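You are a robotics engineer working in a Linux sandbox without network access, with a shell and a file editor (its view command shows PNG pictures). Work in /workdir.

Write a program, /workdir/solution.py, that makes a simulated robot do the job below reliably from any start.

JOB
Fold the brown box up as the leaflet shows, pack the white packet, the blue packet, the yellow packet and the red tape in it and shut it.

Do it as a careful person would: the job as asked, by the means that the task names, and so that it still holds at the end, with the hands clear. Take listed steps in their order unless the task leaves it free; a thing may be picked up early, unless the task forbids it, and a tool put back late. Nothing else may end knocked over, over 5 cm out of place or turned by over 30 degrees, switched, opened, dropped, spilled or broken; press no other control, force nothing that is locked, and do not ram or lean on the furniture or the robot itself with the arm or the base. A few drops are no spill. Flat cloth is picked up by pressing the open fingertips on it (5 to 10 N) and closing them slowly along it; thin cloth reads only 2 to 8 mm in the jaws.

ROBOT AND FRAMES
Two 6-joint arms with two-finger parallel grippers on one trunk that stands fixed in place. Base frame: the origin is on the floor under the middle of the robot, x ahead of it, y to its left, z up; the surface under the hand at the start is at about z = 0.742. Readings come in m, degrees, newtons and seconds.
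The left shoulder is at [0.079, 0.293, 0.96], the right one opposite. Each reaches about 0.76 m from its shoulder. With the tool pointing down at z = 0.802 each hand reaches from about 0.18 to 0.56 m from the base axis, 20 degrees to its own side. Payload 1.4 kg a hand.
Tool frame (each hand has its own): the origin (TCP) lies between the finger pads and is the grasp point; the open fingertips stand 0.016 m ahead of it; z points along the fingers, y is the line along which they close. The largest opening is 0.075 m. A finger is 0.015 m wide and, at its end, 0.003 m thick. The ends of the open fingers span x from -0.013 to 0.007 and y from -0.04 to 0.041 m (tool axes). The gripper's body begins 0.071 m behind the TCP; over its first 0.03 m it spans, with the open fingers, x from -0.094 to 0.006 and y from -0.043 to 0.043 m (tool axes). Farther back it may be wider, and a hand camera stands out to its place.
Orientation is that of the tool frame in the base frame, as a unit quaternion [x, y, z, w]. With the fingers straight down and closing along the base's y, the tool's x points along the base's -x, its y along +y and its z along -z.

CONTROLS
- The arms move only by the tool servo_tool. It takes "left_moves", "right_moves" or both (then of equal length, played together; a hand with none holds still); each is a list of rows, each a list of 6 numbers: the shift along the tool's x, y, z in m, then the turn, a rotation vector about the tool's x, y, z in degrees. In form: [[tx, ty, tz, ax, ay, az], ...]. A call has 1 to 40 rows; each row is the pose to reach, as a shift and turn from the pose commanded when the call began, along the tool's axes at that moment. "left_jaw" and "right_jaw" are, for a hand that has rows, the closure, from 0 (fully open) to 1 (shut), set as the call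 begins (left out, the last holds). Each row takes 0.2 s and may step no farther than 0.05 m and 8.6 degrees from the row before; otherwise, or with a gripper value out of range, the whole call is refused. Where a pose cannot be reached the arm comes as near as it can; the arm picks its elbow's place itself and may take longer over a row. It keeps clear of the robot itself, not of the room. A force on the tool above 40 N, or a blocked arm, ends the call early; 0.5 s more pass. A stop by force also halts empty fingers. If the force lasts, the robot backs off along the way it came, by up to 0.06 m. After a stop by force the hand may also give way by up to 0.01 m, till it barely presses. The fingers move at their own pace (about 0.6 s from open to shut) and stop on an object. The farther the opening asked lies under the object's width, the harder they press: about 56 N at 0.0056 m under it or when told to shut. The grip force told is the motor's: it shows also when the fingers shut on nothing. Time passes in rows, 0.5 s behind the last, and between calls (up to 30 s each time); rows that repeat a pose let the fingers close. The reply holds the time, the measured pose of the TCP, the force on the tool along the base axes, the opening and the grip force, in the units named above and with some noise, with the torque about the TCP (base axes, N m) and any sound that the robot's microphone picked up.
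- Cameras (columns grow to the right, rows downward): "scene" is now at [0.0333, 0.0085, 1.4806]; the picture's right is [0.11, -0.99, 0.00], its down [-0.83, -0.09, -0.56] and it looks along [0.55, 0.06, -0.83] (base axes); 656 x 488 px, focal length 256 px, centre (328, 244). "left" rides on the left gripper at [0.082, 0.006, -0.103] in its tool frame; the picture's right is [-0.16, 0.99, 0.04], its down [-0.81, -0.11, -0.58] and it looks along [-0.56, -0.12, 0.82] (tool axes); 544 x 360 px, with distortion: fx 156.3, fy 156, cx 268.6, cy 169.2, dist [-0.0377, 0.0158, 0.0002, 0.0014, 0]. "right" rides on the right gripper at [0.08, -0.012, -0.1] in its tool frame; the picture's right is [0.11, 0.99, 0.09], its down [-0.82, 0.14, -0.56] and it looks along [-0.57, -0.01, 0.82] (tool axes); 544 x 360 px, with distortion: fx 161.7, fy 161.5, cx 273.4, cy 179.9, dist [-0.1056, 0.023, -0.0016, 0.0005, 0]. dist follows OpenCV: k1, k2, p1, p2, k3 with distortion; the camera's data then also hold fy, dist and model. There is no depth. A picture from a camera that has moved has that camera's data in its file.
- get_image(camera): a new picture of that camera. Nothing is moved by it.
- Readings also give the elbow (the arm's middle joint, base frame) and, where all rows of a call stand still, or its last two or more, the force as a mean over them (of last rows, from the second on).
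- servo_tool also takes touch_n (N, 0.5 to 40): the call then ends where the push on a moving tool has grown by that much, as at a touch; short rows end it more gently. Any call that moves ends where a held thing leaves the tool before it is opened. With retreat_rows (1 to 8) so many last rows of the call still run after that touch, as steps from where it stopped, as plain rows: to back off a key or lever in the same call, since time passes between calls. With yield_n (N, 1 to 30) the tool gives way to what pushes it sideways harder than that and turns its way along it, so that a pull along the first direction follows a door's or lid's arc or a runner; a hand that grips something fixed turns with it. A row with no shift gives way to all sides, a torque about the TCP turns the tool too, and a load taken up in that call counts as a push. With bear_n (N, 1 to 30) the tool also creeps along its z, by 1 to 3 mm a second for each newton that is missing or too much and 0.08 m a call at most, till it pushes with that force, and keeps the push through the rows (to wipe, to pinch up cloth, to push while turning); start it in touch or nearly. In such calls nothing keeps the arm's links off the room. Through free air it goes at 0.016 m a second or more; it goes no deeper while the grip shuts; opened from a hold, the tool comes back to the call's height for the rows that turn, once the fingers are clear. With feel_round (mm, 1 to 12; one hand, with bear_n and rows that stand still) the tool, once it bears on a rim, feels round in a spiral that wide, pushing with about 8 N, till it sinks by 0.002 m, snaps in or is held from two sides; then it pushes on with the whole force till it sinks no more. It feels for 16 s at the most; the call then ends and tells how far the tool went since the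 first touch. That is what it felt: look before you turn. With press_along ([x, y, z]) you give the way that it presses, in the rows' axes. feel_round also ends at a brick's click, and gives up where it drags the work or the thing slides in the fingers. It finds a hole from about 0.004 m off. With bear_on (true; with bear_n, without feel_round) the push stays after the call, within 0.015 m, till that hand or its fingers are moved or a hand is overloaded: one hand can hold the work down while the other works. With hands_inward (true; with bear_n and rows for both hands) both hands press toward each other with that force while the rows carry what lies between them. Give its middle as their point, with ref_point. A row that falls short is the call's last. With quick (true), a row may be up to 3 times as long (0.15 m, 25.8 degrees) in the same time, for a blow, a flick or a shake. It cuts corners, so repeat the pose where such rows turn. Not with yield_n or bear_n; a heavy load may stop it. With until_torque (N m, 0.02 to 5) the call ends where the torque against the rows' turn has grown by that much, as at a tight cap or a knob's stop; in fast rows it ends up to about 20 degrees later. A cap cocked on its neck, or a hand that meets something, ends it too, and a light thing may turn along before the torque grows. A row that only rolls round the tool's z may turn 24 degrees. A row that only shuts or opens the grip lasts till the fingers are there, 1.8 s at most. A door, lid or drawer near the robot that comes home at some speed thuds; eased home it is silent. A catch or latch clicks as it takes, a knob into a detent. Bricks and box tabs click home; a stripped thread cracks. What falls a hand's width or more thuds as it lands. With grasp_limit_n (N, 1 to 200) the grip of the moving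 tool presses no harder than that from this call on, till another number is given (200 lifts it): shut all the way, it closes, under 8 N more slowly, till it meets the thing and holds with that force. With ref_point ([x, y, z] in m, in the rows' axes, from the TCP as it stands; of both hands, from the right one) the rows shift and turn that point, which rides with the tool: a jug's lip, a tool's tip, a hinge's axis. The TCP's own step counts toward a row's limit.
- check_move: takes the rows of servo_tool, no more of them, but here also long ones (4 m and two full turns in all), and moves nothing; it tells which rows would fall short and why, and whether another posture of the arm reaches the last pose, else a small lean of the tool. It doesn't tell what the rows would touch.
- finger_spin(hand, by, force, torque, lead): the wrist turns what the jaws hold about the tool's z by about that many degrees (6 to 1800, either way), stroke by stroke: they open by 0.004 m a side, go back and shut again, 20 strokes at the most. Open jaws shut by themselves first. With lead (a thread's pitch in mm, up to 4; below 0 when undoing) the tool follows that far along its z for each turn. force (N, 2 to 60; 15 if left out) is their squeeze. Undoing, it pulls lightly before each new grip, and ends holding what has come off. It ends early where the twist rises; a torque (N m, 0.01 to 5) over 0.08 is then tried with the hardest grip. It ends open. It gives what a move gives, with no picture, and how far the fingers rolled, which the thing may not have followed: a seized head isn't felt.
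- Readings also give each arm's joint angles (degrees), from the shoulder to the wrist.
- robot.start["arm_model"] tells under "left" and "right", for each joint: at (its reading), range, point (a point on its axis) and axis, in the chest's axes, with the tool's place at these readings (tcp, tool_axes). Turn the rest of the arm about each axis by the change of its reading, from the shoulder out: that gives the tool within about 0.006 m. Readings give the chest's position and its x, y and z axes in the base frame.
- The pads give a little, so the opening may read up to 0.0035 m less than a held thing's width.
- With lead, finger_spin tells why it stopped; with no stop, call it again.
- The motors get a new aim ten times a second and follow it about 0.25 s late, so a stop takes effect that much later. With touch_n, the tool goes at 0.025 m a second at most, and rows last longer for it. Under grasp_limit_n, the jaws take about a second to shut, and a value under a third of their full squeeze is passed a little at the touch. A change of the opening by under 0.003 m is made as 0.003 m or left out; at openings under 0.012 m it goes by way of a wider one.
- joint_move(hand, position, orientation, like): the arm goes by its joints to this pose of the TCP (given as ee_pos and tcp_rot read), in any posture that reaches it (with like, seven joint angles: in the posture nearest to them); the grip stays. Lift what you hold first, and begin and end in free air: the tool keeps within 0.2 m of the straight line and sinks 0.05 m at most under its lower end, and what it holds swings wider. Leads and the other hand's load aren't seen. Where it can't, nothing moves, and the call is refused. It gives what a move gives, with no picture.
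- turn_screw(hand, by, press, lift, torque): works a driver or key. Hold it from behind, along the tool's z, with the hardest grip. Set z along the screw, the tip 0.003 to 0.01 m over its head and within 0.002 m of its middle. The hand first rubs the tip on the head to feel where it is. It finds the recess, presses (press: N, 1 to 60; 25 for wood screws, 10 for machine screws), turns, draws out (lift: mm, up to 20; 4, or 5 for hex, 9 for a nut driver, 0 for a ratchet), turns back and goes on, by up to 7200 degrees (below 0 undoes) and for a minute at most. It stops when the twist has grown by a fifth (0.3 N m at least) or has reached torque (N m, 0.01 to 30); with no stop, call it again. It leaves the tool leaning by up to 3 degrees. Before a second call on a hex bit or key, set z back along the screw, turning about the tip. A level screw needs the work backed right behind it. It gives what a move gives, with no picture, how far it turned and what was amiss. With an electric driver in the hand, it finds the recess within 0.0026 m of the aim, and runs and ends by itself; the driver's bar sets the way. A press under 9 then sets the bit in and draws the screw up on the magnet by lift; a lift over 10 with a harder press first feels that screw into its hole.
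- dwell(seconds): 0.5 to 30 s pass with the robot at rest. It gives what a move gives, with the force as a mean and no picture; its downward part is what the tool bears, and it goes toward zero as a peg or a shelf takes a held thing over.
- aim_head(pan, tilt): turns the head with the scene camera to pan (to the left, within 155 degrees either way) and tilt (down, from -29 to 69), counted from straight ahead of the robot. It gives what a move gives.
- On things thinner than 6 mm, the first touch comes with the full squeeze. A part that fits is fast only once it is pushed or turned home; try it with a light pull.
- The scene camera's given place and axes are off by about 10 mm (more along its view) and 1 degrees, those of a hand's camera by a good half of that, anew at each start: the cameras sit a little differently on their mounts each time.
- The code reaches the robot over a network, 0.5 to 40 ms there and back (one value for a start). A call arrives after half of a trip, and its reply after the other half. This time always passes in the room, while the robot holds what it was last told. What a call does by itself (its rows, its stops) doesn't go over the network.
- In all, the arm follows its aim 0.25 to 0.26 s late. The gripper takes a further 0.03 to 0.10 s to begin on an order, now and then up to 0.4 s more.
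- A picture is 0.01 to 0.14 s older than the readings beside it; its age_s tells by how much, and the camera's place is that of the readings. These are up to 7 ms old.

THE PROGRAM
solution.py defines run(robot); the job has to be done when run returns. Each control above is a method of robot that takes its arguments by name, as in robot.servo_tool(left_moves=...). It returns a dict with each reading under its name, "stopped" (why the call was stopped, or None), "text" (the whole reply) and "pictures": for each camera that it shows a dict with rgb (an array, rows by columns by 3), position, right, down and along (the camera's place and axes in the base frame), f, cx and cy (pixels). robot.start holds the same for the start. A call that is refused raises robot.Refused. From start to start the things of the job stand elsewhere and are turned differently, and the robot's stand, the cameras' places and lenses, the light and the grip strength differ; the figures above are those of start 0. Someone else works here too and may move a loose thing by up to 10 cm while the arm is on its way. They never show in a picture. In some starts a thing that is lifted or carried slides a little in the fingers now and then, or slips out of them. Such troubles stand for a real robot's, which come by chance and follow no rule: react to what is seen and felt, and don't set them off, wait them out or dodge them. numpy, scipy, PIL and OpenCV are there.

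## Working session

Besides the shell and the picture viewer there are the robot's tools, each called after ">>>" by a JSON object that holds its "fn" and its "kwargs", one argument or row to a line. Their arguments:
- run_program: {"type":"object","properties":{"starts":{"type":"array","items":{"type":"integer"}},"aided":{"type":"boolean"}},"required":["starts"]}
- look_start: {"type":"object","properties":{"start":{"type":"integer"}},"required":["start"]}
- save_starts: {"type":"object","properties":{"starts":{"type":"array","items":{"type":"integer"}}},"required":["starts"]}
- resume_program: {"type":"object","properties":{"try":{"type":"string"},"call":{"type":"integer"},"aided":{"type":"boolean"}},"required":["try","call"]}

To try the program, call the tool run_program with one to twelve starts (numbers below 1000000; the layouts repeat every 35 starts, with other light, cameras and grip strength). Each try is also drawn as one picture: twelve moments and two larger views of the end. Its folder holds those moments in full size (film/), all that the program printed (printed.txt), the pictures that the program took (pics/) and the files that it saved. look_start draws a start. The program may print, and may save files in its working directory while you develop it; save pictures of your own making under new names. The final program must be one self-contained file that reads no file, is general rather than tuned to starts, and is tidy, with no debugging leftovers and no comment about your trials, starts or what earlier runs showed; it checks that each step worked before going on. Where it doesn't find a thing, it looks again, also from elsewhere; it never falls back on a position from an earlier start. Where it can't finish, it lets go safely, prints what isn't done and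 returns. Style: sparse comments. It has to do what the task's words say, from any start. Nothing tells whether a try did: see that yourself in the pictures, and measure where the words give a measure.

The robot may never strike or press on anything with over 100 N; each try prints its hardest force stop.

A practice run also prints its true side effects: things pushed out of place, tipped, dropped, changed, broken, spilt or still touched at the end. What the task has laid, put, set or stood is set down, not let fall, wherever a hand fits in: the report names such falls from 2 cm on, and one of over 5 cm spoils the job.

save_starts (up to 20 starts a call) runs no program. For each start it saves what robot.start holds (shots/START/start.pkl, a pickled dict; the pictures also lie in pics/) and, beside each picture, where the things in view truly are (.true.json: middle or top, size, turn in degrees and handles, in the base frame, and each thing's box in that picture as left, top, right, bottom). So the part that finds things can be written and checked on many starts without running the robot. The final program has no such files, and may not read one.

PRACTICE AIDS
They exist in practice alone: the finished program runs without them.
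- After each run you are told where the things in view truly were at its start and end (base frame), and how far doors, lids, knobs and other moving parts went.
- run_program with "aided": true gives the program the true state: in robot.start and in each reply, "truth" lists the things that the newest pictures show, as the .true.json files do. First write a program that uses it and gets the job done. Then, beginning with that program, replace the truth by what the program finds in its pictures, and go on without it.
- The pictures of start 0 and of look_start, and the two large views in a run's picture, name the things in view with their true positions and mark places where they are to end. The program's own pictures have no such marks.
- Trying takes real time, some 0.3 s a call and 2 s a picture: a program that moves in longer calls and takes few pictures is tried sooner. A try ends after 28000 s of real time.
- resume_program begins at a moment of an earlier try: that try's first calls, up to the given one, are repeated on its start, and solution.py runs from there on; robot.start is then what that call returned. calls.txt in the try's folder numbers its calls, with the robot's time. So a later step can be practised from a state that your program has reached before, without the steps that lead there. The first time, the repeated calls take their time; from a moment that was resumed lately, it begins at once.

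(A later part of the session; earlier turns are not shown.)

```bash
cd /workdir/dev; cat rig.py; cat dbg.py
```

```text
from spot import *

# ---------------------------------------------------------------- robot

SEEN_FINGER = np.array([[3, 0, 0], [-4, 0, 0], [3, 3, 0], [-4, 3, 0], [8, 0, -70], [8, 34, -70], [-35, 0, -70], [-35, 28, -70], [5, 5, -90], [-60, 0, -90]]) * MM
SEEN_PALM = corners((-94, 8), (-48, 48), (-85, -125)) * MM
PLATE = corners((-0.06, 0.125), (-0.405, 0.405), [0.893])


class Rig:
    def __init__(self, robot):
        self.robot = robot
        start = robot.start
        self.arms = [Arm(name, start["arm_model"][name], start["chest position"]) for name in ("left", "right")]
        self.left, self.right = self.arms
        self.head, self.clicks = np.eye(4), 0
        self.note(start)
        for arm in self.arms:
            arm.aim = arm.goal = arm.read
            arm.bracket = invert(arm.read) @ View(start["pictures"][arm.name]).given

    def note(self, reply):
        for arm in self.arms:
            axes = Rotation.from_quat(reply[arm.name + "_tcp_rot"]).as_matrix()
            arm.read = frame(reply[arm.name + "_ee_pos"], axes) @ TIP
            arm.opening, arm.force = reply[arm.name + "_opening"], np.array(reply[arm.name + "_wrist_force"])
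        return self.hear(reply)

    def hear(self, reply):
        self.clicks += sum(line.count("click") for line in reply["text"].splitlines() if line.startswith("heard"))
        return reply

    def dwell(self, seconds):
        self.note(self.robot.dwell(seconds=seconds))

    def shape(self, arm, pose, opening):
        angles = arm.solve(pose)[0]
        return Shape(arm, angles, opening, arm.base(angles))

    def look(self, arm=None):
        name = arm.name if arm else "scene"
        view = View(self.hear(self.robot.get_image(camera=name))["pictures"][name])
        if arm:
            angles = arm.inverse(view.given @ invert(arm.bracket))[0]
            view.arm, view.angles = arm, angles + arm.sag(angles) - SAG * arm.torques(angles, arm.push)
        view.pose = view.placed(self.head)
        view.hide(apply(invert(view.pose), PLATE))
        for other in self.arms:
            if other is arm:
                finger = SEEN_FINGER + EY * arm.opening / 2
                for body in (SEEN_PALM, finger, finger * [1, -1, 1]):
                    view.hide(apply(invert(arm.bracket @ arm.mount), body))
            else:
                for body in self.shape(other, other.pose, other.opening).bodies():
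                    view.hide(apply(invert(view.pose), body))
        return view

    def jump(self, arm, pose):
        tcp = arm.forward(arm.motors(pose)[0]) @ invert(TIP)
        self.note(self.robot.joint_move(hand=arm.name, position=tcp[:3, 3].tolist(),
                                        orientation=Rotation.from_matrix(tcp[:3, :3]).as_quat().tolist()))
        arm.aim, arm.goal = tcp @ TIP, pose

    def send(self, rows, jaws=None, **options):
        """Plays rows of motor-side poses."""
        count = max(len(r) for r in rows.values())
        rows = {arm: r + [r[-1]] * (count - len(r)) for arm, r in rows.items()}
        for first in range(0, count, 40):
            call = dict(options)
            for arm, poses in rows.items():
                steps = [TIP @ invert(arm.aim) @ pose @ invert(TIP) for pose in poses[first:first + 40]]
                call[arm.name + "_moves"] = [[*map(float, s[:3, 3]), *map(float, turn_vector(s[:3, :3]))] for s in steps]
                if jaws and arm in jaws:
                    call[arm.name + "_jaw"] = float(np.clip(1 - jaws[arm] / 0.075, 0, 1))
            reply = self.note(self.robot.servo_tool(**call))
            short = reply["stopped"] or "out of reach" in reply["text"]
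            for arm, poses in rows.items():
                arm.aim = poses[first:first + 40][-1]
            for arm in self.arms if reply["stopped"] else rows if short else ():
                arm.aim, arm.goal, arm.push = arm.read, arm.pose, np.zeros(6)
            self.robot.moved(self, {a: p[first:first + 40] for a, p in rows.items()}, reply)  #D
            if short:
                break
        return reply

    def move(self, paths, speed=0.08, jaws=None, wait=0, **options):
        """Moves the fingertips in straight lines. A path's entry is a pose, or a pose with the force to push with."""
        paths = {arm: [(arm.goal, arm.push)] + [w if isinstance(w, tuple) else (w, np.zeros(6))
                                                for w in (p if isinstance(p, list) else [p])] for arm, p in paths.items()}
        rows, last = {arm: [] for arm in paths}, {arm: arm.motors(arm.goal)[0] for arm in paths}
        for k in range(1, max(map(len, paths.values()))):
            legs = {arm: (*p[min(k - 1, len(p) - 1)], *p[min(k, len(p) - 1)]) for arm, p in paths.items()}
            count = int(1 + max(max(gap(a, b)[0] / (0.2 * speed), gap(a, b)[1] / 7 + np.linalg.norm(f - g) / 4)
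                                for a, f, b, g in legs.values()))
            for arm, (a, f, b, g) in legs.items():
                for share in np.arange(1, count + 1) / count:
                    arm.goal, arm.push = blend(a, b, share), f + share * (g - f)
                    angles, give = arm.motors(arm.goal, arm.push)
                    arm.lead, last[arm] = np.clip(arm.lead + 2 * (angles - last[arm]), -FRICTION, FRICTION), angles
                    rows[arm].append(arm.forward(angles + give + arm.lead))
        return self.send({arm: r + r[-1:] * wait for arm, r in rows.items()}, jaws, **options)

    def swing(self, arm, pose, route=(), opening=None):
        """Moves by the joints, through the postures of a route. Near the table the hand sinks only slowly."""
        stops = [arm.inverse(arm.aim)[0], *(angles - arm.offsets for angles in route), arm.motors(pose)[0]]
        arm.goal, arm.push, arm.lead = pose, np.zeros(6), np.clip(stops[-1] - stops[-2], -FRICTION, FRICTION)
        stops[-1], rows = stops[-1] + arm.lead, []
        for a, b in zip(stops, stops[1:]):
            for count in range(1, 200):
                poses = [arm.forward(angles) for angles in np.linspace(a, b, count + 1)]
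                if all(np.all(np.less(gap(p, q), (0.035, 8))) and min(p[2, 3], 0.9) - q[2, 3] < 0.013 for p, q in zip(poses, poses[1:])):
                    break
            rows += poses[1:] + poses[-1:]
        return self.send({arm: rows}, None if opening is None else {arm: opening})

    def settle(self, arm, pose, within=0.001, tries=3):
        for _ in range(tries):
            miss = pose[:3, 3] - arm.pose[:3, 3]
            if np.linalg.norm(miss) < within:
                break
            self.move({arm: frame(miss) @ arm.goal}, wait=1)

    def parked(self, arm):
        side = 1 if arm is self.left else -1
        return frame([0.2, 0.52 * side, 1.0], turn(UP * 55 * side) @ turn(-7 * EY) @ DOWN)

    def out(self, arm):
        return gap(arm.goal, self.parked(arm))[0] > 0.02
from job import *
import pickle, os, re, time
np.set_printoptions(precision=1, suppress=True, linewidth=220)
SHORT={'right side':'Rs','left side':'Ls','right front ear':'RFe','left front ear':'LFe','right back ear':'RBe','left back ear':'LBe','front wall':'fw','wall top':'top','inner wall':'in','back wall':'bw','lid':'lid','right wing':'Rw','left wing':'Lw','flap':'flap'}
def pname(t): return t['name'][10:].replace('lid ','')
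class Spy:
    fine=False
    def __init__(self, robot, calls=0):
        self.r, self.calls, self.start, self.Refused, self.truth = robot, calls, robot.start, robot.Refused, robot.start.get('truth')
        self.known={t['name']:t for t in self.truth or []}; self.age={}
    def __getattr__(self, name):
        def call(**k):
            self.calls += 1
            reply = getattr(self.r, name)(**k)
            self.truth = reply.get('truth'); self.reply={k:v for k,v in reply.items() if k!='pictures'}; self.time=reply.get('time_s',0)
            self.known.update({t['name']:t for t in self.truth or []}); self.age.update({t['name']:self.calls for t in self.truth or []})
            extra = [l[:150] for l in reply['text'].split('\n') if not re.match(r'(left|right)(_| joints)|time_s|chest|head|taken|stops so far|stopped in', l)]
            if extra or reply['stopped']: log('  #', self.calls, name, (reply['stopped'] or '')[:120], extra)
            return reply
        return call
    def moved(self,*a): pass
    def state(self):
        out = []
        for t in self.truth or []:
            if t['name'] == 'brown box': out.insert(0, "box%.0f,%.0f/%.0f"%(*np.array(t['centre'][:2])*1000,t['yaw'])+('/T%.0f'%t['tilt'] if t['tilt']>1 else ''))
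            elif pname(t) in SHORT and 'now' in t: out.append(f"{SHORT[pname(t)]}={t['now']:.{int(Spy.fine and pname(t) in STANDING)}f}")
            elif t['name'] in SIZES: out.append(t['name'][0].upper()+"=%.0f,%.0f,%.0f/%.0f"%(*np.array(t['centre'])*1000,t['yaw'])+('/T%.0f'%t['tilt'] if t.get('tilt',0)>2 else ''))
        return ' '.join(out[:1] + sorted(o for o in out[1:]))
def state_of(rig):
    d={k: v for k, v in rig.__dict__.items() if k not in ('arms','left','right','robot','views')}
    d['lenses']={k:pack_view(v,0) for k,v in rig.lenses.items()}; d.pop('fault',0); d['box']=(rig.box.pose,rig.box.angles); d['things']={n:(t.pose,t.size) for n,t in rig.things.items()}
    return rig.robot.calls,d,[dict(a.__dict__) for a in rig.arms],rig.robot.known
def save(rig, name=None):
    os.makedirs('st',exist_ok=True); pickle.dump(state_of(rig), open(f'st/{name or rig.robot.calls}.pkl', 'wb'))
def load(cls, robot, path):
    f='/workdir/runs/' + path.replace('/','/st/') + '.pkl'
    if os.path.exists(f): calls, d, arms, known = pickle.load(open(f, 'rb'))
    else: r=pickle.load(open(f.replace('/st/','/rec/'),'rb')); calls, d, arms, known = r['state']; d['box']=r.get('fit',d['box'])
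    rig = cls.__new__(cls); rig.__dict__.update(d); rig.arms = []
    if robot: rig.robot = Spy(robot, calls); rig.robot.known={**known,**rig.robot.known}
    for a in arms:
        arm = Arm.__new__(Arm); arm.__dict__.update(a); rig.arms.append(arm)
    rig.left, rig.right = rig.arms
    rig.lenses={k:unpack_view(v) for k,v in d.get('lenses',{}).items()}; rig.box=Carton(*rig.box); rig.things={n:Thing(n,*v) for n,v in rig.things.items()}
    return rig
LAST=set()
def tell(rig, what, *arms):
    global LAST
    B = invert(rig.box.pose); f=lambda v:','.join(f'{x:.0f}' for x in v)
    now=[w for w in rig.robot.state().replace('=-0','=0').split()]
    new=[w for w in now if w not in LAST and not (w.endswith('=0') and not any(l.startswith(w[:-1]) for l in LAST))]
    LAST={l for l in LAST if '=' in l and not any(l.split('=')[0]==w.split('=')[0] for w in now)}|set(now)
    log(f'  {rig.robot.calls} {what}:', *[f"{a.name[0]} {f(apply(B, a.pose[:3,3])*1000)} e{f(B[:3,:3]@(a.pose-a.goal)[:3,3]*1000)} F{f(B[:3,:3]@a.force)}"+(f" o{a.opening*1000:.1f}" if a.opening>.0005 else '') for a in arms], '|', *new)
def true_box(rig):
    angles=dict(rig.box.angles); pose=rig.box.pose
    for t in rig.robot.known.values():
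        if pname(t) in angles and 'now' in t: angles[pname(t)]=t['now']
        if t['name']=='brown box': pose=rig.off@frame([*t['centre'][:2],pose[2,3]],turn(UP*t['yaw']))
    return Carton(pose,angles)
def true_thing(rig,name,like=None):
    t=rig.robot.known[name]; P=rig.off@frame([*t['centre'][:2],rig.table[2,3]],turn(UP*t['yaw']))
    if like is not None:
        P=min((P@frame(axes=turn(UP*a)) for a in (range(360) if 'tape' in name else (0,180))),key=lambda p:gap(p,like)[1]); P[2,3]=like[2,3]
    return Thing(name,P)
def describe(w):
    return w.arm.name[0]+str(tuple(round(float(x)) for x in (*getattr(w,'dbg',()),*(getattr(w,k) for k in ('along','flip','lean','tilt') if hasattr(w,k))))).replace(' ','')+'%.1f'%w.ease
class Dev(Job):
    quiet=(); snaps=()
    def snap(self,*cams):
        os.makedirs('my',exist_ok=True)
        for c in cams or ('scene','left','right'):
            im=np.asarray(self.robot.get_image(camera=c)['pictures'][c]['rgb'])[...,::-1]; cv2.imwrite(f'my/{self.robot.calls%1000:03d}_{c}.png',im)
    def say(self,w,way):
        if w in self.snaps: self.snap(*self.snaps[w].split())
        if w in self.quiet: return
        if isinstance(way,Arm): return tell(self,w,way)
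        a=way.arm; f=apply(invert(true_box(self).pose@invert(self.box.pose)@way.hinge if self.robot.truth else way.hinge)@a.pose,[[0,a.opening/2,0],[0,-a.opening/2,0]])[:,1:]*1000
        tell(self,w+" "+','.join('%.0f'%x for x in f[np.argsort(f[:,0])].ravel()),a)
    def planned(self,move,args,ways):
        WHYS.clear()
        if self.robot.calls: save(self)
        log(f'{self.robot.calls} {move.__name__}',*[a if isinstance(a,(str,int,float)) else getattr(a,'__name__','') for a in args],*map(describe,ways if isinstance(ways,tuple) else [ways]),*([six(args[0][-1])[[0,1,5]]] if move.__name__=='drag' else []))
    def ended(self,e):
        import traceback
        log('END',self.robot.calls,repr(e),WHYS,[(f.name,f.lineno) for f in traceback.extract_tb(e.__traceback__)][-5:]); self.fault=e
    def watched(self,fit,evidence,expected,names,fixed,unsure):
        r=self.robot; b=fit.box; out=f'  {r.calls} see{len(evidence)} {fit.agreed:.2f}'
        shift=six(invert(expected.pose)@b.pose)[[0,1,5]]
        if np.abs(shift).max()>6: out+=' moved%.0f,%.0f/%.0f'%tuple(shift)
        T=None
        if r.truth:
            if not hasattr(self,'off'): t=r.known['brown box']; self.off=b.pose@invert(frame([*t['centre'][:2],b.pose[2,3]],turn(UP*t['yaw'])))
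            T=true_box(self); e=six(invert(T.pose)@b.pose)[[0,1,5]]; fresh={pname(t) for t in r.truth}|{pname({'name':k}) for k,c in r.age.items() if c>r.calls-3}
            if np.abs(e*[1,1,2]).max()>4: out+=' POSE!%.0f,%.0f/%.0f'%tuple(e)
        for n in NAMES[1:]:
            bad=T and n in fresh and abs(T.angles[n]-b.angles[n])>8 and n not in fixed
            if n in fit.leads or bad: out+=f' {SHORT[n]}={b.angles[n]:.0f}'+(f'/{T.angles[n]:.0f}' if T and n in fresh else '')+'!'*bool(bad)+(f'?{fit.doubt(n):.0f}' if n in unsure else '')
        log(out); self.record('box',evidence,dict(angles=expected.angles,names=names,fixed=fixed,fit=(b.pose,b.angles)))
    def record(self,kind,evidence,more):
        os.makedirs('rec',exist_ok=True)
        pickle.dump(dict(kind=kind,views=[pack_view(e.view) for e in evidence],state=state_of(self),age=dict(self.robot.age),**more),open(f'rec/{self.robot.calls}.pkl','wb'))
    def spotted(self,name,find,seen):
        r=self.robot; e=np.zeros(3)
        if r.truth and hasattr(self,'off') and name in self.things and r.age.get(name,0)>r.calls-3: e=six(invert(true_thing(self,name,self.things[name].pose).pose)@self.things[name].pose)[[0,1,5]]
        if np.abs(e).max()>7 or find.shown>.5 and find.fit<.6: log(f'  {r.calls} spot {name[0]} {seen} fit {find.fit:.2f} shown {find.shown:.1f} col {find.colour:.2f}',e)
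    def census(self):
        if self.robot.truth and not hasattr(self,'off'): t=self.robot.known['brown box']; self.off=self.box.pose@invert(frame([*t['centre'][:2],self.box.pose[2,3]],turn(UP*t['yaw'])))
        c=self.robot.calls; missing=Job.census(self)
        if missing or self.robot.calls>c+4: log('  census',self.robot.calls-c,missing)
        return missing
    def sightings(self,evidence):
        if evidence and not os.path.exists(f'rec/{self.robot.calls}.pkl'): self.record('thing',evidence,{})
        return Job.sightings(self,evidence)
def pack_view(v,k=1): return dict(rgb=cv2.imencode('.png',(k*v.rgb).astype(np.uint8))[1],focal=v.focal,centre=v.centre,dist=v.dist,given=v.given,pose=v.pose,arm=getattr(v.arm,'name',v.arm),angles=v.angles,hidden=np.packbits(v.hidden))
def unpack_view(d):
    v=View.__new__(View); v.__dict__.update(d); v.rgb=(v.rgb if v.rgb.ndim==3 else cv2.imdecode(v.rgb,1)).astype(np.float32); v.hidden=np.unpackbits(v.hidden).reshape(v.rgb.shape[:2]); return v
```

```bash
cd /workdir/dev; cat plan.py
```

```text
from rig import *

# ---------------------------------------------------------------- planning


class Stance:
    """A hand's pose and opening, the force and torque that it pushes with, and the box as it then is."""

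    def __init__(self, pose, opening=0.0, push=(), box=None):
        self.pose, self.opening, self.push, self.box = pose, opening, np.r_[push, np.zeros(6)][:6], box

    def but(self, **changes):
        return Stance(**{**vars(self), **changes})

    def shifted(self, shift):
        return self.but(pose=frame(shift) @ self.pose, push=())

    def backed(self, distance):
        return self.shifted(-distance * self.pose[:3, 2])


class Straddle(SimpleNamespace):
    """A way to hold the jaws across a crease. Places are (out, up) in mm from the crease."""

    def at(self, inner, tilt, opening, press=0.0, share=0.0, moment=0.0, drag=0.0):
        """The inner fingertip at a place; the press acts that share of the way to the outer one."""
        axes = turn(tilt * EX)
        across = axes[:, 1] * opening * MM
        middle = np.r_[self.along, inner] * MM + across / 2 + axes[:, 2] * 7.5 * MM * abs(sind(self.lean))
        pose = self.hinge @ frame(middle, axes @ turn(self.lean * EY) @ turn(self.flip * UP) @ DOWN)
        torque = np.cross(self.hinge[:3, :3] @ across * (share - 0.5), -press * UP) + moment * self.hinge[:3, 0]
        return Stance(pose, opening * MM, np.r_[-press * UP - drag * self.hinge[:3, 1], torque])

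    def around(self, box, name, radius, opening=0.0):
        """The fingers to both sides of a panel, that far from its crease."""
        way = Straddle(**{**vars(self), "hinge": box.frames[name] @ PANELS[name].hinge})
        return way.at((radius, opening / 2), -90, opening).but(box=box)


class Poke(SimpleNamespace):
    """A way to hold the fingers, with fixed axes, against the card."""

    EDGES = np.vstack([np.linspace(FINGER[k], FINGER[k + 4], 25) * [1, sign, 1] for k in (1, 3) for sign in (1, -1)])

    def at(self, place, press=0.0, opening=0.0):
        """The fingertips' lowest corner at the height of a place."""
        rise = np.abs(self.axes[2, :2]) @ [0.0075, 0.003 + opening / 2]
        return Stance(frame(place + rise * UP, self.axes), opening, -press * UP)

    def against(self, box, name, point, force=0.0, palm=False, opening=0.0):
        """At a point (mm, in the hinge's frame) of a panel's outer face."""
        panel, face = PANELS[name], box.frames[name]
        axes = face[:3, :3].T @ self.axes
        tip = apply(panel.hinge, np.r_[point, 0] * MM) - np.sign(self.axes[2, 1]) * axes[:, 1] * opening / 2
        hand = np.vstack([self.EDGES, *[KNUCKLE, KNUCKLE * [1, -1, 1]] * palm])
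        edges = (tip + np.vstack([hand + np.sign(hand) * EY * opening / 2, *[PALM] * palm]) @ axes.T) / MM
        sunk = np.max(edges[panel.outside(edges) < 0, 2]) + CARD / 2
        return Stance(frame(apply(face, tip - sunk * MM * UP), self.axes), opening, force * face[:3, 2], box)


def first(ways, what):
    for way in ways:
        return way
    raise NoWay(f"no hand gets at {what}")


class Planner(Rig):
    demand, whim, ignored = 0.0, 0.0, ()
    random = np.random.default_rng(0)

    def other(self, arm):
        return self.left if arm is self.right else self.right

    def straddles(self, name, places, leans=(0,), tilts=(0,), arms=None):
        hinge = self.box.crease(name)[0]
        return [Straddle(arm=arm, hinge=hinge, along=along, flip=flip, lean=lean, tilt=tilt,
                         cost=abs(lean) / 60 + abs(along - places[0]) / 400 + (tilts[0] - tilt) / 25)
                for arm, along, flip, lean, tilt in product(arms or self.arms, places, (0, 180), leans, tilts)]

    def pokes(self, place, leans=(15, 0, 30, 42), rolls=(0, -45, 45, -90, 90), banks=(0,), arms=None):
        """Ways that lean out from the shoulder."""
        ways = []
        for arm, lean, roll, bank in product(arms or self.arms, leans, rolls, banks):
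            heading = np.degrees(np.arctan2(*(place - arm.points[0])[1::-1]))
            axes = turn(heading * UP) @ turn(-lean * EY) @ turn(bank * EX) @ turn(roll * UP) @ DOWN
            ways.append(Poke(arm=arm, axes=axes, place=place, cost=(abs(lean - leans[0]) + abs(bank)) / 60 + abs(roll) / 400))
            ways[-1].dbg = lean, roll, bank  #D
        return ways

    def squared(self, arm, tilts, leans=(0, 15, -15, 30, -30, 40), spins=(0, 180), **more):
        """Ways that are square to the box: tilted toward its front and leaning toward its right."""
        return [Poke(arm=arm, axes=self.box.pose[:3, :3] @ turn(tilt * EX) @ turn(lean * EY) @ turn(spin * UP) @ DOWN,
                     dbg=(tilt, lean, spin),  #D
                     cost=abs(lean) / 60 + abs(tilt - tilts[0]) / 40, **more) for tilt, lean, spin in product(tilts, leans, spins)]

    def clutter(self, but=()):
        return np.vstack([self.beyond] + [thing.cloud for name, thing in self.things.items() if name not in (*but, *self.ignored)])

    def on_table(self, points):
        """How far inside the table's edges points lie."""
        local = apply(invert(self.table), points)[..., :2]
        return np.min(np.minimum(local - TABLE[0] * MM, TABLE[2] * MM - local))

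    def room(self, arm, angles, opening, cloud, touched, others):
        """How free a posture is: under 0 it is barred, from 1 on it is roomy."""
        shape = Shape(arm, angles, opening, arm.base(angles))
        lowest = min(shape.corners[8:, 2].min(), (shape.balls[:, 2] - shape.RADII).min())
        rooms = (shape.from_trunk() - 0.02, shape.distance(self.leaflet) - 0.01, lowest - self.table[2, 3] - 0.006,
                 min(map(shape.from_arm, others)) - 0.025, 2 * (shape.distance(cloud) - 0.003),
                 2 * (shape.distance(touched, fingers=False) - 0.003))
        self.why = "plate leaflet table arm things touched".split()[np.argmin(rooms)]  #D
        return min(rooms) / 0.015

    def ease(self, arm, path, touched, others):
        """The least room along a path of stances."""
        least, postures = 1.0, []
        for stance in path:
            angles, margin = arm.solve(stance.pose)
            self.why = "reach"  #D
            if margin > 0 and np.any(stance.push):
                (asked, give), force = arm.motors(stance.pose, stance.push), stance.push[:3]
                asked = asked + give
                margin = min(margin, arm.margin(asked), 8 * (24.6 - np.abs(give).max()))
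                least = min(least, Shape(arm, asked, stance.opening).from_trunk() / 0.015 - 1)
                if least < self.demand: self.why = "virtual"  #D
                if force[2] < -6:
                    least = min(least, self.on_table(stance.pose[:3, 3] + np.cross(force, stance.push[3:]) / (force @ force)) / 0.015 - 0.7)
                    if least < self.demand and self.why == "reach": self.why = "edge"  #D
            least = min(least, (margin - 1) / 8)
            if least < self.demand or postures and abs(angles[5] - postures[-1][5]) > 120:
                return -1
            postures.append(angles)
        for angles, stance in zip(postures, path):
            box = stance.box or self.box
            cloud = np.vstack([self.clutter(touched), box.cloud(set(PANELS) - set(touched))])
            least = min(least, self.room(arm, angles, stance.opening, cloud, box.cloud(set(PANELS) & set(touched)), others))
            if least < self.demand:
                self.why += str(path.index(stance))  #D
                break
        return least

    def ranked(self, ways, path, touched=(), beside=None):
        """The ways that are free along their paths, best first. The other arm is parked or at the stances beside."""
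        others = {self.other(arm): [self.shape(arm, stance.pose, stance.opening) for stance in beside or [Stance(self.parked(arm))]]
                  for arm in self.arms}
        queue = sorted((way.cost - 1 + self.whim * self.random.random(), k, False) for k, way in enumerate(ways))
        while queue:
            cost, k, tried = heapq.heappop(queue)
            way = ways[k]
            if tried:
                yield way
                continue
            way.path = path(way)
            ease = self.ease(way.arm, way.path, touched, others[way.arm])
            way.ease = ease; WHYS[self.why] = WHYS.get(self.why, 0) + 1  #D
            if ease >= self.demand:
                heapq.heappush(queue, (cost + 1 - ease, k, True))

    def pins(self, way, spots, force, beside=None):
        """Ways for the other hand to hold the box down at one of the spots (mm on the flat blank)."""
        def path(pin):
            stance = pin.at(pin.place, force)
            return [stance.backed(0.08), stance.backed(0.04), *(stance.but(box=other.box) for other in beside[1:] if other.box), stance]

        beside = beside or way.path[::len(way.path) // 6 + 1] + way.path[-1:]
        ways = [pin for spot in spots for pin in self.pokes(apply(self.box.pose, np.r_[spot, CARD / 2] * MM),
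                                                            banks=(0, -20, 20, -35, 35), arms=[self.other(way.arm)])]
        touched = {name for name, panel in PANELS.items() if panel.outside(np.array(spots)).min() < 0}
        return self.ranked(ways, path, touched, beside)

    def pinned(self, ways, spots, force):
        return ((way, pin) for way in islice(ways, 3) for pin in self.pins(way, spots, force))

    def travel(self, arm, stance):
        """Takes a hand through free air to a stance."""
        start, end = arm.solve(arm.goal)[0], arm.solve(stance.pose)[0]
        other = self.shape(self.other(arm), self.other(arm).goal, self.other(arm).opening)
        cloud, opening, table = np.vstack([self.clutter(), self.box.cloud()]), max(arm.opening, stance.opening or 0), self.table[2, 3]

        def room(angles):
            tips = apply(arm.base(angles) @ arm.forward(angles), [[0, -opening / 2, 0], [0, opening / 2, 0]])
            return min(self.room(arm, angles, opening, cloud, cloud[:0], [other]), (tips[:, 2].min() - table) / 0.015)

        def raised(pose, height):
            place = np.r_[pose[:2, 3], max(pose[2, 3], table + height)]
            return np.clip(arm.solve(frame(place, pose[:3, :3]))[0], *(arm.range + [10, -10]).T)

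        def drawn_in(angles, posture):
            return np.r_[angles[0], posture, angles[5]]

        routes = [[]] + [[raised(arm.goal, h), raised(stance.pose, h)] for h in (0.1, 0.15, 0.22)]
        routes += [[route[0], drawn_in(start, posture), drawn_in(end, posture), route[1]]
                   for posture in ([15, 95, 65, 90], [-10, 105, 50, 90], [-20, 85, 50, 90]) for route in routes[1:3]]
        ends, best = (room(start), room(end)), (-np.inf, None)
        for route in routes:
            stops = [start, *route, end]
            path = np.vstack([np.linspace(a, b, int(np.max(np.abs(b - a) / [2, 2, 2, 5, 5, 8])) + 2) for a, b in zip(stops, stops[1:])])
            away = [np.max(np.abs(path - angles) / [4, 4, 4, 10, 10, 20], 1) for angles in (start, end)]
            wanted = np.minimum(1.5, np.minimum(ends[0] + away[0] / 2, ends[1] + away[1] / 2) - 0.3)
            lack = min(room(angles) - want for angles, want in zip(path, wanted))
            best = max(best, (lack, route), key=lambda found: found[0])
            if lack >= 0:
                break
        if best[0] < 0: log('  travel lacks %.1f' % best[0], len(best[1]), arm.name, np.round(ends, 1))  #D
        if best[0] < -1.6:
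            raise NoWay(f"the {arm.name} arm has no free way")
        if self.swing(arm, stance.pose, best[1], stance.opening)["stopped"]:
            raise Setback(f"the {arm.name} arm met something on its way")
        if np.abs(arm.inverse(arm.read)[0] - arm.motors(stance.pose)[0]).max() > 0.8:
            self.jump(arm, stance.pose)

    def park(self, *arms):
        for arm in arms:
            if self.out(arm):
                self.travel(arm, Stance(self.parked(arm), None))

    def go(self, arm, *stances, **options):
        """Goes through stances. A stop because something has left the jaws slackens both arms; they take up their stances again."""
        jaws, other = options.pop("jaws", {arm: stances[-1].opening}), self.other(arm)
        paths, kept = {arm: [(stance.pose, stance.push) for stance in stances]}, [(other.goal, other.push)]
        for _ in range(4):
            stopped = self.move(paths, jaws=jaws, **options)["stopped"]
            if "held thing" not in (stopped or "") or arm.opening < 0.0012:
                break
            paths = {arm: paths[arm][-1:], other: kept}
        if stopped:
            raise Setback(f"the {arm.name} hand was stopped")

    def land(self, arm, above, stance):
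        """Comes down to a stance and lets its push build up."""
        self.travel(arm, above)
        self.go(arm, stance.shifted(0.005 * unit((above.pose - stance.pose)[:3, 3])))
        self.settle(arm, arm.goal)
        light = unit(stance.push) * min(np.linalg.norm(stance.push), 4.5)
        self.go(arm, *(stance.but(push=light * k / 3) for k in range(4)), stance, speed=0.013, wait=1)

    def leave(self, arm, above):
        self.go(arm, above.but(pose=blend(arm.goal, above.pose, 0.02)), above)

    def lift_off(self, arm, above):
        """Draws the open jaws off the card. Card that springs against them would be taken along, so they open wider on the way."""
        self.go(arm, above.but(pose=blend(arm.goal, above.pose, 0.3), opening=0.075), wait=2)
        self.go(arm, above, jaws=None)

    def insist(self, arm, stance, most, what):
        """Goes to a stance against a load, pushing with as much as it takes up to a limit."""
        for _ in range(5):
            push = arm.push + 0.7 * arm.lack()
            self.go(arm, stance.but(push=push * most / max(np.linalg.norm(push), most)), speed=0.04)
            if gap(arm.pose, arm.goal)[0] < 0.005:
                break
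        if gap(arm.pose, arm.goal)[0] > 0.012 or arm.opening > stance.opening + 0.005:
            raise Setback(what + " jams")

    def withdraw(self):
        """Takes the load off the hands, then lets go and takes them off the work."""
        stances = {arm: Stance(arm.pose, min(arm.opening + 0.024 * (arm.opening > 0.0005), 0.075))
                   for arm in self.arms if self.out(arm)}
        if stances:
            rise = np.clip(self.table[2, 3] + 0.1 - min(arm.pose[2, 3] for arm in stances), 0.01, 0.1)
            self.move({arm: [here.pose, here.backed(0.003).pose] for arm, here in stances.items()}, wait=2)
            for back, up in ((0.005, 0), (rise / 2, rise / 2)):
                self.move({arm: here.backed(back).shifted(up * UP).pose for arm, here in stances.items()},
                          jaws={arm: here.opening for arm, here in stances.items()}, wait=2, grasp_limit_n=200)
```

```bash
cd /workdir/dev; cat watch.py; cat body.py
```

```text
from plan import *

# ---------------------------------------------------------------- looking

INSIDE = np.array([[-70, -68], [70, 76]])  # mm of the floor that the wings and the flap leave free
STANDING = {"front wall": 90, "wall top": 90, "inner wall": 90}
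LOCKED = dict.fromkeys([*STANDING, "left side", "right side", "left front ear", "right front ear"], 90)


class Watcher(Planner):
    def __init__(self, robot):
        super().__init__(robot)
        self.things, self.tints, self.lenses, self.unsettled = {}, {}, {}, set()

    def packed(self, thing):
        local = apply(invert(self.box.pose), thing.cloud)[:, :2] / MM
        return np.all(local > INSIDE[0] - 9) and np.all(local < INSIDE[1] + 9)

    def place(self, box):
        """Takes the box to be elsewhere, with what is in it."""
        motion = box.pose @ invert(self.box.pose)
        self.things = {name: thing.moved(motion) if self.packed(thing) else thing for name, thing in self.things.items()}
        self.box = box

    def vantages(self, arm, points, region, low, high):
        """Free poses in a region, with their postures, from which a hand's camera sees most of some points."""
        random, cloud = np.random.default_rng(0), np.vstack([self.clutter(), self.box.cloud()])
        others = [self.shape(self.other(arm), self.parked(self.other(arm)), 0.075)]
        for tries in range(8000):
            place = apply(region, random.uniform(low, high))
            heading = np.degrees(np.arctan2(*(place - arm.points[0])[1::-1]))
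            pitch, lean, roll = random.uniform([-55, -40, -95], [15, 40, 95])
            pose = frame(place, turn(heading * UP) @ turn(pitch * EY) @ turn(lean * EX) @ turn(roll * UP) @ DOWN)
            seen = apply(invert(pose @ arm.bracket), points)
            x, y = (seen[:, :2] / np.maximum(seen[:, 2:], 1e-3)).T
            if np.mean((np.abs(x) < 1.5) & (y > -0.95) & (y < np.where(np.abs(x) > 0.9, 0.8, 0))) > 0.62 - tries / 50000:
                angles, margin = arm.inverse(pose)
                if margin > 6 and self.room(arm, angles, 0.075, cloud, cloud, others) > 1.3:
                    yield angles, pose

    def survey_poses(self, arm):
        """Poses that show the blank to the hand's camera with the joints set as differently as may be."""
        edge = apply(self.box.pose, rim(OUTLINE, 15)[0] * MM)
        found = list(islice(self.vantages(arm, edge, self.box.pose, [-0.1, -0.3, 0.09], [0.18, 0.3, 0.18]), 80))
        chosen = found[:1]
        while len(chosen) < min(7, len(found)):
            chosen.append(max(found, key=lambda f: min(np.linalg.norm((f[0] - c[0]) / [20, 25, 30, 25, 25, 60]) for c in chosen)))
        return [pose for _, pose in sorted(chosen, key=lambda c: c[0][5])]

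    def find_table(self, view):
        near = self.box.pose @ frame([-0.22, 0.08, -CARD / 2 * MM], turn(180 * UP))
        leaflet, score = seek(view, 5 * np.log(view.rgb.min(2) + 10), LEAFLET, near, (150, 280, 39), STAND)
        table, _ = seek(view, 3 * np.log(view.rgb.sum(2) + 30), TABLE, leaflet @ frame([-0.355, 0, 0]), (30, 30, 3))
        log('table %.2f %.2f' % (score, _), six(table), six(invert(table) @ leaflet))  #D
        self.furnish(table, leaflet)

    def furnish(self, table, leaflet):
        """Sets up what the arms keep clear of: the leaflet and whatever may stand beyond the table's ends."""
        self.table = table
        self.leaflet = apply(leaflet @ STAND, corners(np.linspace(-210, 210, 29), np.linspace(0, 307, 21), [0]) * MM)
        beyond = corners(range(-150, 500, 20), [sign * y for sign in (1, -1) for y in (435, 455, 480, 505, 540, 580)], [0])
        beyond[:, 2] = np.clip(np.abs(beyond[:, 1]) - 425, 15, 80)
        self.beyond = apply(table, beyond * MM)

    def find_blank(self):
        for pan, tilt in ((-15, 60), (5, 55), (-30, 52)):
            self.robot.aim_head(pan=pan, tilt=tilt)
            view = self.look()
            warmth = 15 * (view.rgb[..., 0] - view.rgb[..., 2]) / (view.rgb.sum(2) + 30)
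            box, score = seek(view, warmth, OUTLINE, frame([0.45, 0, 0.7435], turn(180 * UP)), (300, 480, 180))
            log('blank %.2f' % score)  #D
            if score > 0.4:
                self.box = Carton(box)
                self.find_table(view)
                return view
        raise Failed("the box's blank is not in sight")

    def survey(self):
        """Finds the blank and uses it as a target to calibrate the arms and cameras. Tells whether that worked."""
        views, box = [self.find_blank()], self.box.pose
        for arm in self.arms:
            for pose in self.survey_poses(arm):
                self.travel(arm, Stance(pose, 0.075))
                views.append(self.look(arm))
            self.park(arm)
        views.append(self.look())
        for reaches in ((30, 25, 16, 10, 6, 3, 2), (12, 6, 3, 2, 2)):
            traced = [(view, trace) for view in views if (trace := trace_blank(view, box, reaches if view.arm else (5, 3, 2)))]
            if sum(view.arm is None for view, _ in traced) < 2:
                return False
            self.head, box, misses = calibrate(self.arms, box, traced)
            for view in views:
                view.pose = view.placed(self.head)
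        self.box = Carton(box)
        self.find_table(views[0])
        for arm in self.arms:
            arm.goal = arm.pose
        for camera in ("scene", "left", "right"):
            own = [view for view in views if view.camera == camera]
            self.tints[camera], self.lenses[camera] = tints(own, self.box, self.table), min(own, key=lambda view: view.hidden.sum())
        log('survey', len(traced), np.abs(misses).max(1), box[:3, 3] * 1000, turn_vector(box[:3, :3]))  #D
        return all(sum(view.arm is arm and np.abs(miss).max() < 8 for (view, _), miss in zip(traced, misses)) > 2 for arm in self.arms)

    def evidence(self, arm=None):
        view = self.look(arm)
        return Evidence(view, self.table, self.tints[view.camera])

    def peek(self, points, merit, earlier):
        """Looks at some points from the best new place, if any has merit."""
        found, middle = [], frame(points.mean(0))
        for arm in self.arms:
            view, ready = copy(self.lenses[arm.name]), self.out(arm)
            for _, pose in islice(self.vantages(arm, points, middle, [-0.17, -0.17, 0.06], [0.1, 0.17, 0.17]), 80):
                view.pose = pose @ arm.bracket @ arm.mount
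                novelty = min(0.15, *(gap(view.pose, each.view.pose)[0] for each in earlier)) / 0.15
                found.append((merit(view) * novelty * (1 + ready), arm, pose))
        for worth, arm, pose in sorted(found, key=lambda entry: -entry[0])[:5]:
            if worth > 0.02:
                with suppress(NoWay):
                    self.park(self.other(arm))
                    self.travel(arm, Stance(pose, 0.075))
                    return [self.evidence(arm)]
        return []

    def watch(self, angles=(), still=False, fixed=()):
        """Sees how the box and the things are now. The angles are those expected of the creases just worked on; the fixed ones are known."""
        angles, fixed = dict(angles), dict(fixed)
        if self.clicks and self.box.bent(angles).angles["inner wall"] > 60:
            fixed.update(LOCKED)
        expected = self.box.bent({**angles, **fixed})
        names = [name for name, panel in PANELS.items() if name not in fixed and (name in angles or "ear" in name and angles.get(panel.parent, 0) > 80)]
        evidence = [self.evidence(arm) for arm in self.arms if self.out(arm) and not arm.push.any()] + [self.evidence()]
        for peeks in range(4):
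            fit = Fit(evidence, expected).run(names, fixed)
            if fit.agreed < 0.62:
                fit = max(fit, Fit(evidence, expected).roam().run(names, fixed), key=lambda each: each.score(each.box))
            unsure = sorted((name for name in fit.leads if fit.doubt(name) > 4.5 + 1.5 * peeks), key=fit.doubt)
            self.watched(fit, evidence, expected, names, fixed, unsure)  #D
            self.place(fit.box)
            if still or peeks == 3 or fit.agreed > 0.62 and len(evidence) > 1 and not unsure:
                break
            if unsure and fit.agreed > 0.62:
                more = self.peek(self.box.cloud(unsure)[::8], lambda view: sum(sharpness(view, self.box, name) ** 0.5 for name in unsure) ** 2, evidence)
            else:
                more = self.peek(self.box.cloud(["floor"])[::8], lambda view: edges(view, self.box)[2].mean(), evidence)
            if not more:
                break
            evidence += more
        if fit.agreed < 0.4 and not still:
            raise Failed("the box is not to be seen as it should be")
        return self.spot(self.sightings(evidence), self.things)

    def sightings(self, evidence):
        return [Sighting(each, self.table, self.box, [self.leaflet] + [self.box.cloud([name]) for name in PANELS]) for each in evidence]

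    def spot(self, sightings, names, tumbled=False):
        """Finds things, first where they were. Gives the names of those that are seen."""
        free = cdist(apply(self.table, GRID.reshape(-1, 3))[:, :2], self.leaflet[::2, :2]).min(1).reshape(GRID.shape[:2]) > 0.025
        seen = set()
        for name in names:
            thing, finds = self.things.get(name), []
            if thing:
                place = six(invert(self.table) @ thing.pose)[[0, 1, 5]] * [MM, MM, 1]
                finds = [(locate(sightings, thing, place, (6, 3, 1.5)), 0.45)]
                if finds[0][0].shown < 0.5 and self.packed(thing) and not tumbled:
                    continue
            if not thing or finds[0][0].fit < 0.8:
                faces = [np.take(SIZES[name], order) for order in ((0, 1, 2), (0, 2, 1), (1, 2, 0))[:3 if tumbled else 1]]
                places = [*likely_places(sightings, name, free), *(find.place for find, _ in finds)]
                finds += [(locate(sightings, Thing(name, np.eye(4), size), place), 0.62) for size in faces for place in places]
            find, least = max(finds, key=lambda entry: entry[0].fit - entry[1] - 9 * (entry[0].shown < 0.5 or entry[0].colour < 0.1))
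            if find.fit > least and find.shown >= 0.5 and find.colour >= 0.1:
                seen.add(name)
                now = Thing(name, self.table @ frame(find.place * [1, 1, 0], turn(find.place[2] * UP)), find.size)
                if PANELS["floor"].outside(apply(invert(self.box.pose), now.pose[:3, 3]) / MM) < 0:
                    now = now.moved(frame(CARD * MM * UP))
                if not thing or find.shown > 1.8 or np.any(np.greater(gap(thing.pose, now.pose), (0.005, 8))):
                    self.things[name] = now
            self.spotted(name, find, name in seen)  #D
        return seen

    def census(self):
        """Looks for all the things, if need be from several places. Gives the names of those that are not found."""
        def merit(view):
            local = apply(invert(view.pose), points)
            steepness = (view.pose[2, 3] - self.table[2, 3]) / np.linalg.norm(local, axis=1)
            return np.mean(view.shows(local) * (sample(view.hidden, view.pixels(local)) == 0) * steepness ** 2)

        self.park(*self.arms)
        sightings = self.sightings([self.evidence()])
        missing = set(SIZES) - self.spot(sightings, SIZES)
        places = [self.things[name].pose for name in self.things if name in missing]
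        for place in places + [self.box.pose] + [self.table @ frame(place) for place in corners((0.1, 0.28), (0.3, 0, -0.25), [0])]:
            if not missing:
                break
            points = apply(place, corners((-0.05, 0, 0.05), (-0.05, 0, 0.05), [0.02]))
            sightings += self.sightings(self.peek(points, merit, sightings))
            missing -= self.spot(sightings, missing, True)
        return missing
from arm import *

# ---------------------------------------------------------------- the robot's shape


def corners(xs, ys, zs):
    return np.array([[x, y, z] for x in xs for y in ys for z in zs], float)


FINGER = np.vstack([corners((-7.5, 7.5), (0, 3), [0]), corners((-60, 7.5), (0, 22), [-72])]) * MM
PALM = corners((-94, 7), (-48, 48), (-87, -112)) * MM
KNUCKLE = np.vstack([corners((-44, 7.5), (0, 17), [-48]), corners((-90, 7.5), (0, 26), (-70, -87))]) * MM
CAMERA = np.vstack([corners((66, 100), (-20, 20), (-104, -140)), corners([0], (-12, 12), (-125, -150))]) * MM
TRUNK = np.array([[[-0.1, -0.43, 0.79], [0.152, 0.43, 0.862]]] +
                 [[[-0.02, y - 0.06, 0.86], [0.125, y + 0.06, 0.99]] for y in (-0.293, 0.293)])


class Solid:
    def __init__(self, points):
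        self.points, self.planes = points, np.unique(ConvexHull(points).equations.round(6), axis=0)

    def distance(self, points):
        return np.min((points @ self.planes[:, :3].T + self.planes[:, 3]).max(1), initial=1)


JAW_PARTS, HAND_PARTS = [Solid(FINGER), Solid(KNUCKLE)], [Solid(PALM), Solid(CAMERA)]


class Shape:
    """An arm in one posture: its hand as convex solids, the rest as a chain of balls."""

    RADII = np.r_[[0.042] * 7, [0.04] * 7, [0.036] * 6]

    def __init__(self, arm, angles, opening, base=np.eye(4)):
        links = base @ np.array(arm.links(angles))
        self.pose, self.opening = links[5] @ arm.tool, opening
        shoulder, elbow, fore = (apply(links[j], arm.points[j]) for j in (1, 2, 3))
        wrist, palm = apply(links[3], arm.wrist), apply(self.pose, [-0.044, 0, -0.135])
        self.balls = np.vstack([np.linspace(shoulder, elbow, 7),
                                np.linspace(apply(links[2], arm.points[2] + [0.03, 0, 0.055]), fore, 7),
                                np.linspace(wrist, palm, 3), apply(links[3], arm.wrist + [[0, 0, 0.035], [0.035, 0, 0], [0.03, 0, 0.04]])])
        jaw = np.vstack([FINGER, KNUCKLE]) + EY * opening / 2
        self.corners = apply(self.pose, np.vstack([jaw[:4], jaw[:4] * [1, -1, 1], jaw[4:], jaw[4:] * [1, -1, 1], PALM, CAMERA]))

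    def bodies(self):
        """Convex bodies that cover the arm."""
        cube = corners((-1, 1), (-1, 1), (-1, 1)) * 0.034
        jaws = [(part + EY * self.opening / 2) * [1, sign, 1] for part in (FINGER, KNUCKLE) for sign in (1, -1)]
        return [apply(self.pose, part) for part in (*jaws, PALM, CAMERA)] + \
            [np.vstack([self.balls[a] + cube, self.balls[b] + cube]) for a, b in ((0, 6), (6, 7), (7, 13), (13, 19), (18, 19), (17, 16))]

    def distance(self, points, fingers=True):
        local = apply(invert(self.pose), points)
        local = local[np.linalg.norm(local - [0, 0, -0.08], axis=1) < 0.18]
        folded = np.c_[local[:, 0], np.abs(local[:, 1]) - self.opening / 2, local[:, 2]]
        folded = folded[fingers | (folded[:, 1] > MM)]
        return min(*(part.distance(local) for part in HAND_PARTS), *(part.distance(folded) for part in JAW_PARTS[not fingers:]),
                   np.min(cdist(points, self.balls) - self.RADII, initial=1))

    def from_trunk(self):
        points = np.vstack([self.corners, self.balls[10:]])[:, None]
        away = np.linalg.norm(points - np.clip(points, TRUNK[:, 0], TRUNK[:, 1]), axis=2).min(1)
        return np.min(away - np.r_[np.zeros(len(self.corners)), self.RADII[10:]])

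    def from_arm(self, other):
        return min(self.distance(other.corners), other.distance(self.corners),
                   self.distance(other.balls) - 0.04, other.distance(self.balls) - 0.04)
```

```bash
cd /workdir; ls runs | tail -12; ls runs/103_start218 runs/103_start218/pics; cat dev/mont.py; ls shots | tr '\n' ' '; df -h . | tail -1
```

```text
101_start206
102_start0
103_start210
103_start213
103_start218
103_start221
103_start223
103_start226
103_start227
103_start239
103_start241
103_start243
runs/103_start218:
calls.txt
film
film.png
log.txt
pics
printed.txt
solution.py
st

runs/103_start218/pics:
000_left.json
000_left.png
000_right.json
000_right.png
000_scene.json
000_scene.png
007_scene.json
007_scene.png
010_scene.json
010_scene.png
013_scene.json
013_scene.png
import sys, cv2, numpy as np
def mont(ims, cols, out):
    h=max(i.shape[0] for i in ims); w=max(i.shape[1] for i in ims)
    rows=(len(ims)+cols-1)//cols
    M=np.zeros((rows*h,cols*w,3),np.uint8)
    for k,i in enumerate(ims):
        M[k//cols*h:k//cols*h+i.shape[0],k%cols*w:k%cols*w+i.shape[1]]=i
    cv2.imwrite(out,M)
0 1 10 11 12 13 14 15 16 17 18 19 2 20 21 22 23 24 25 26 27 28 29 3 30 31 32 33 34 35 36 4 5 51 6 63 7 70 8 9 /dev/vda        252G  7.7G   74G  10% /
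```

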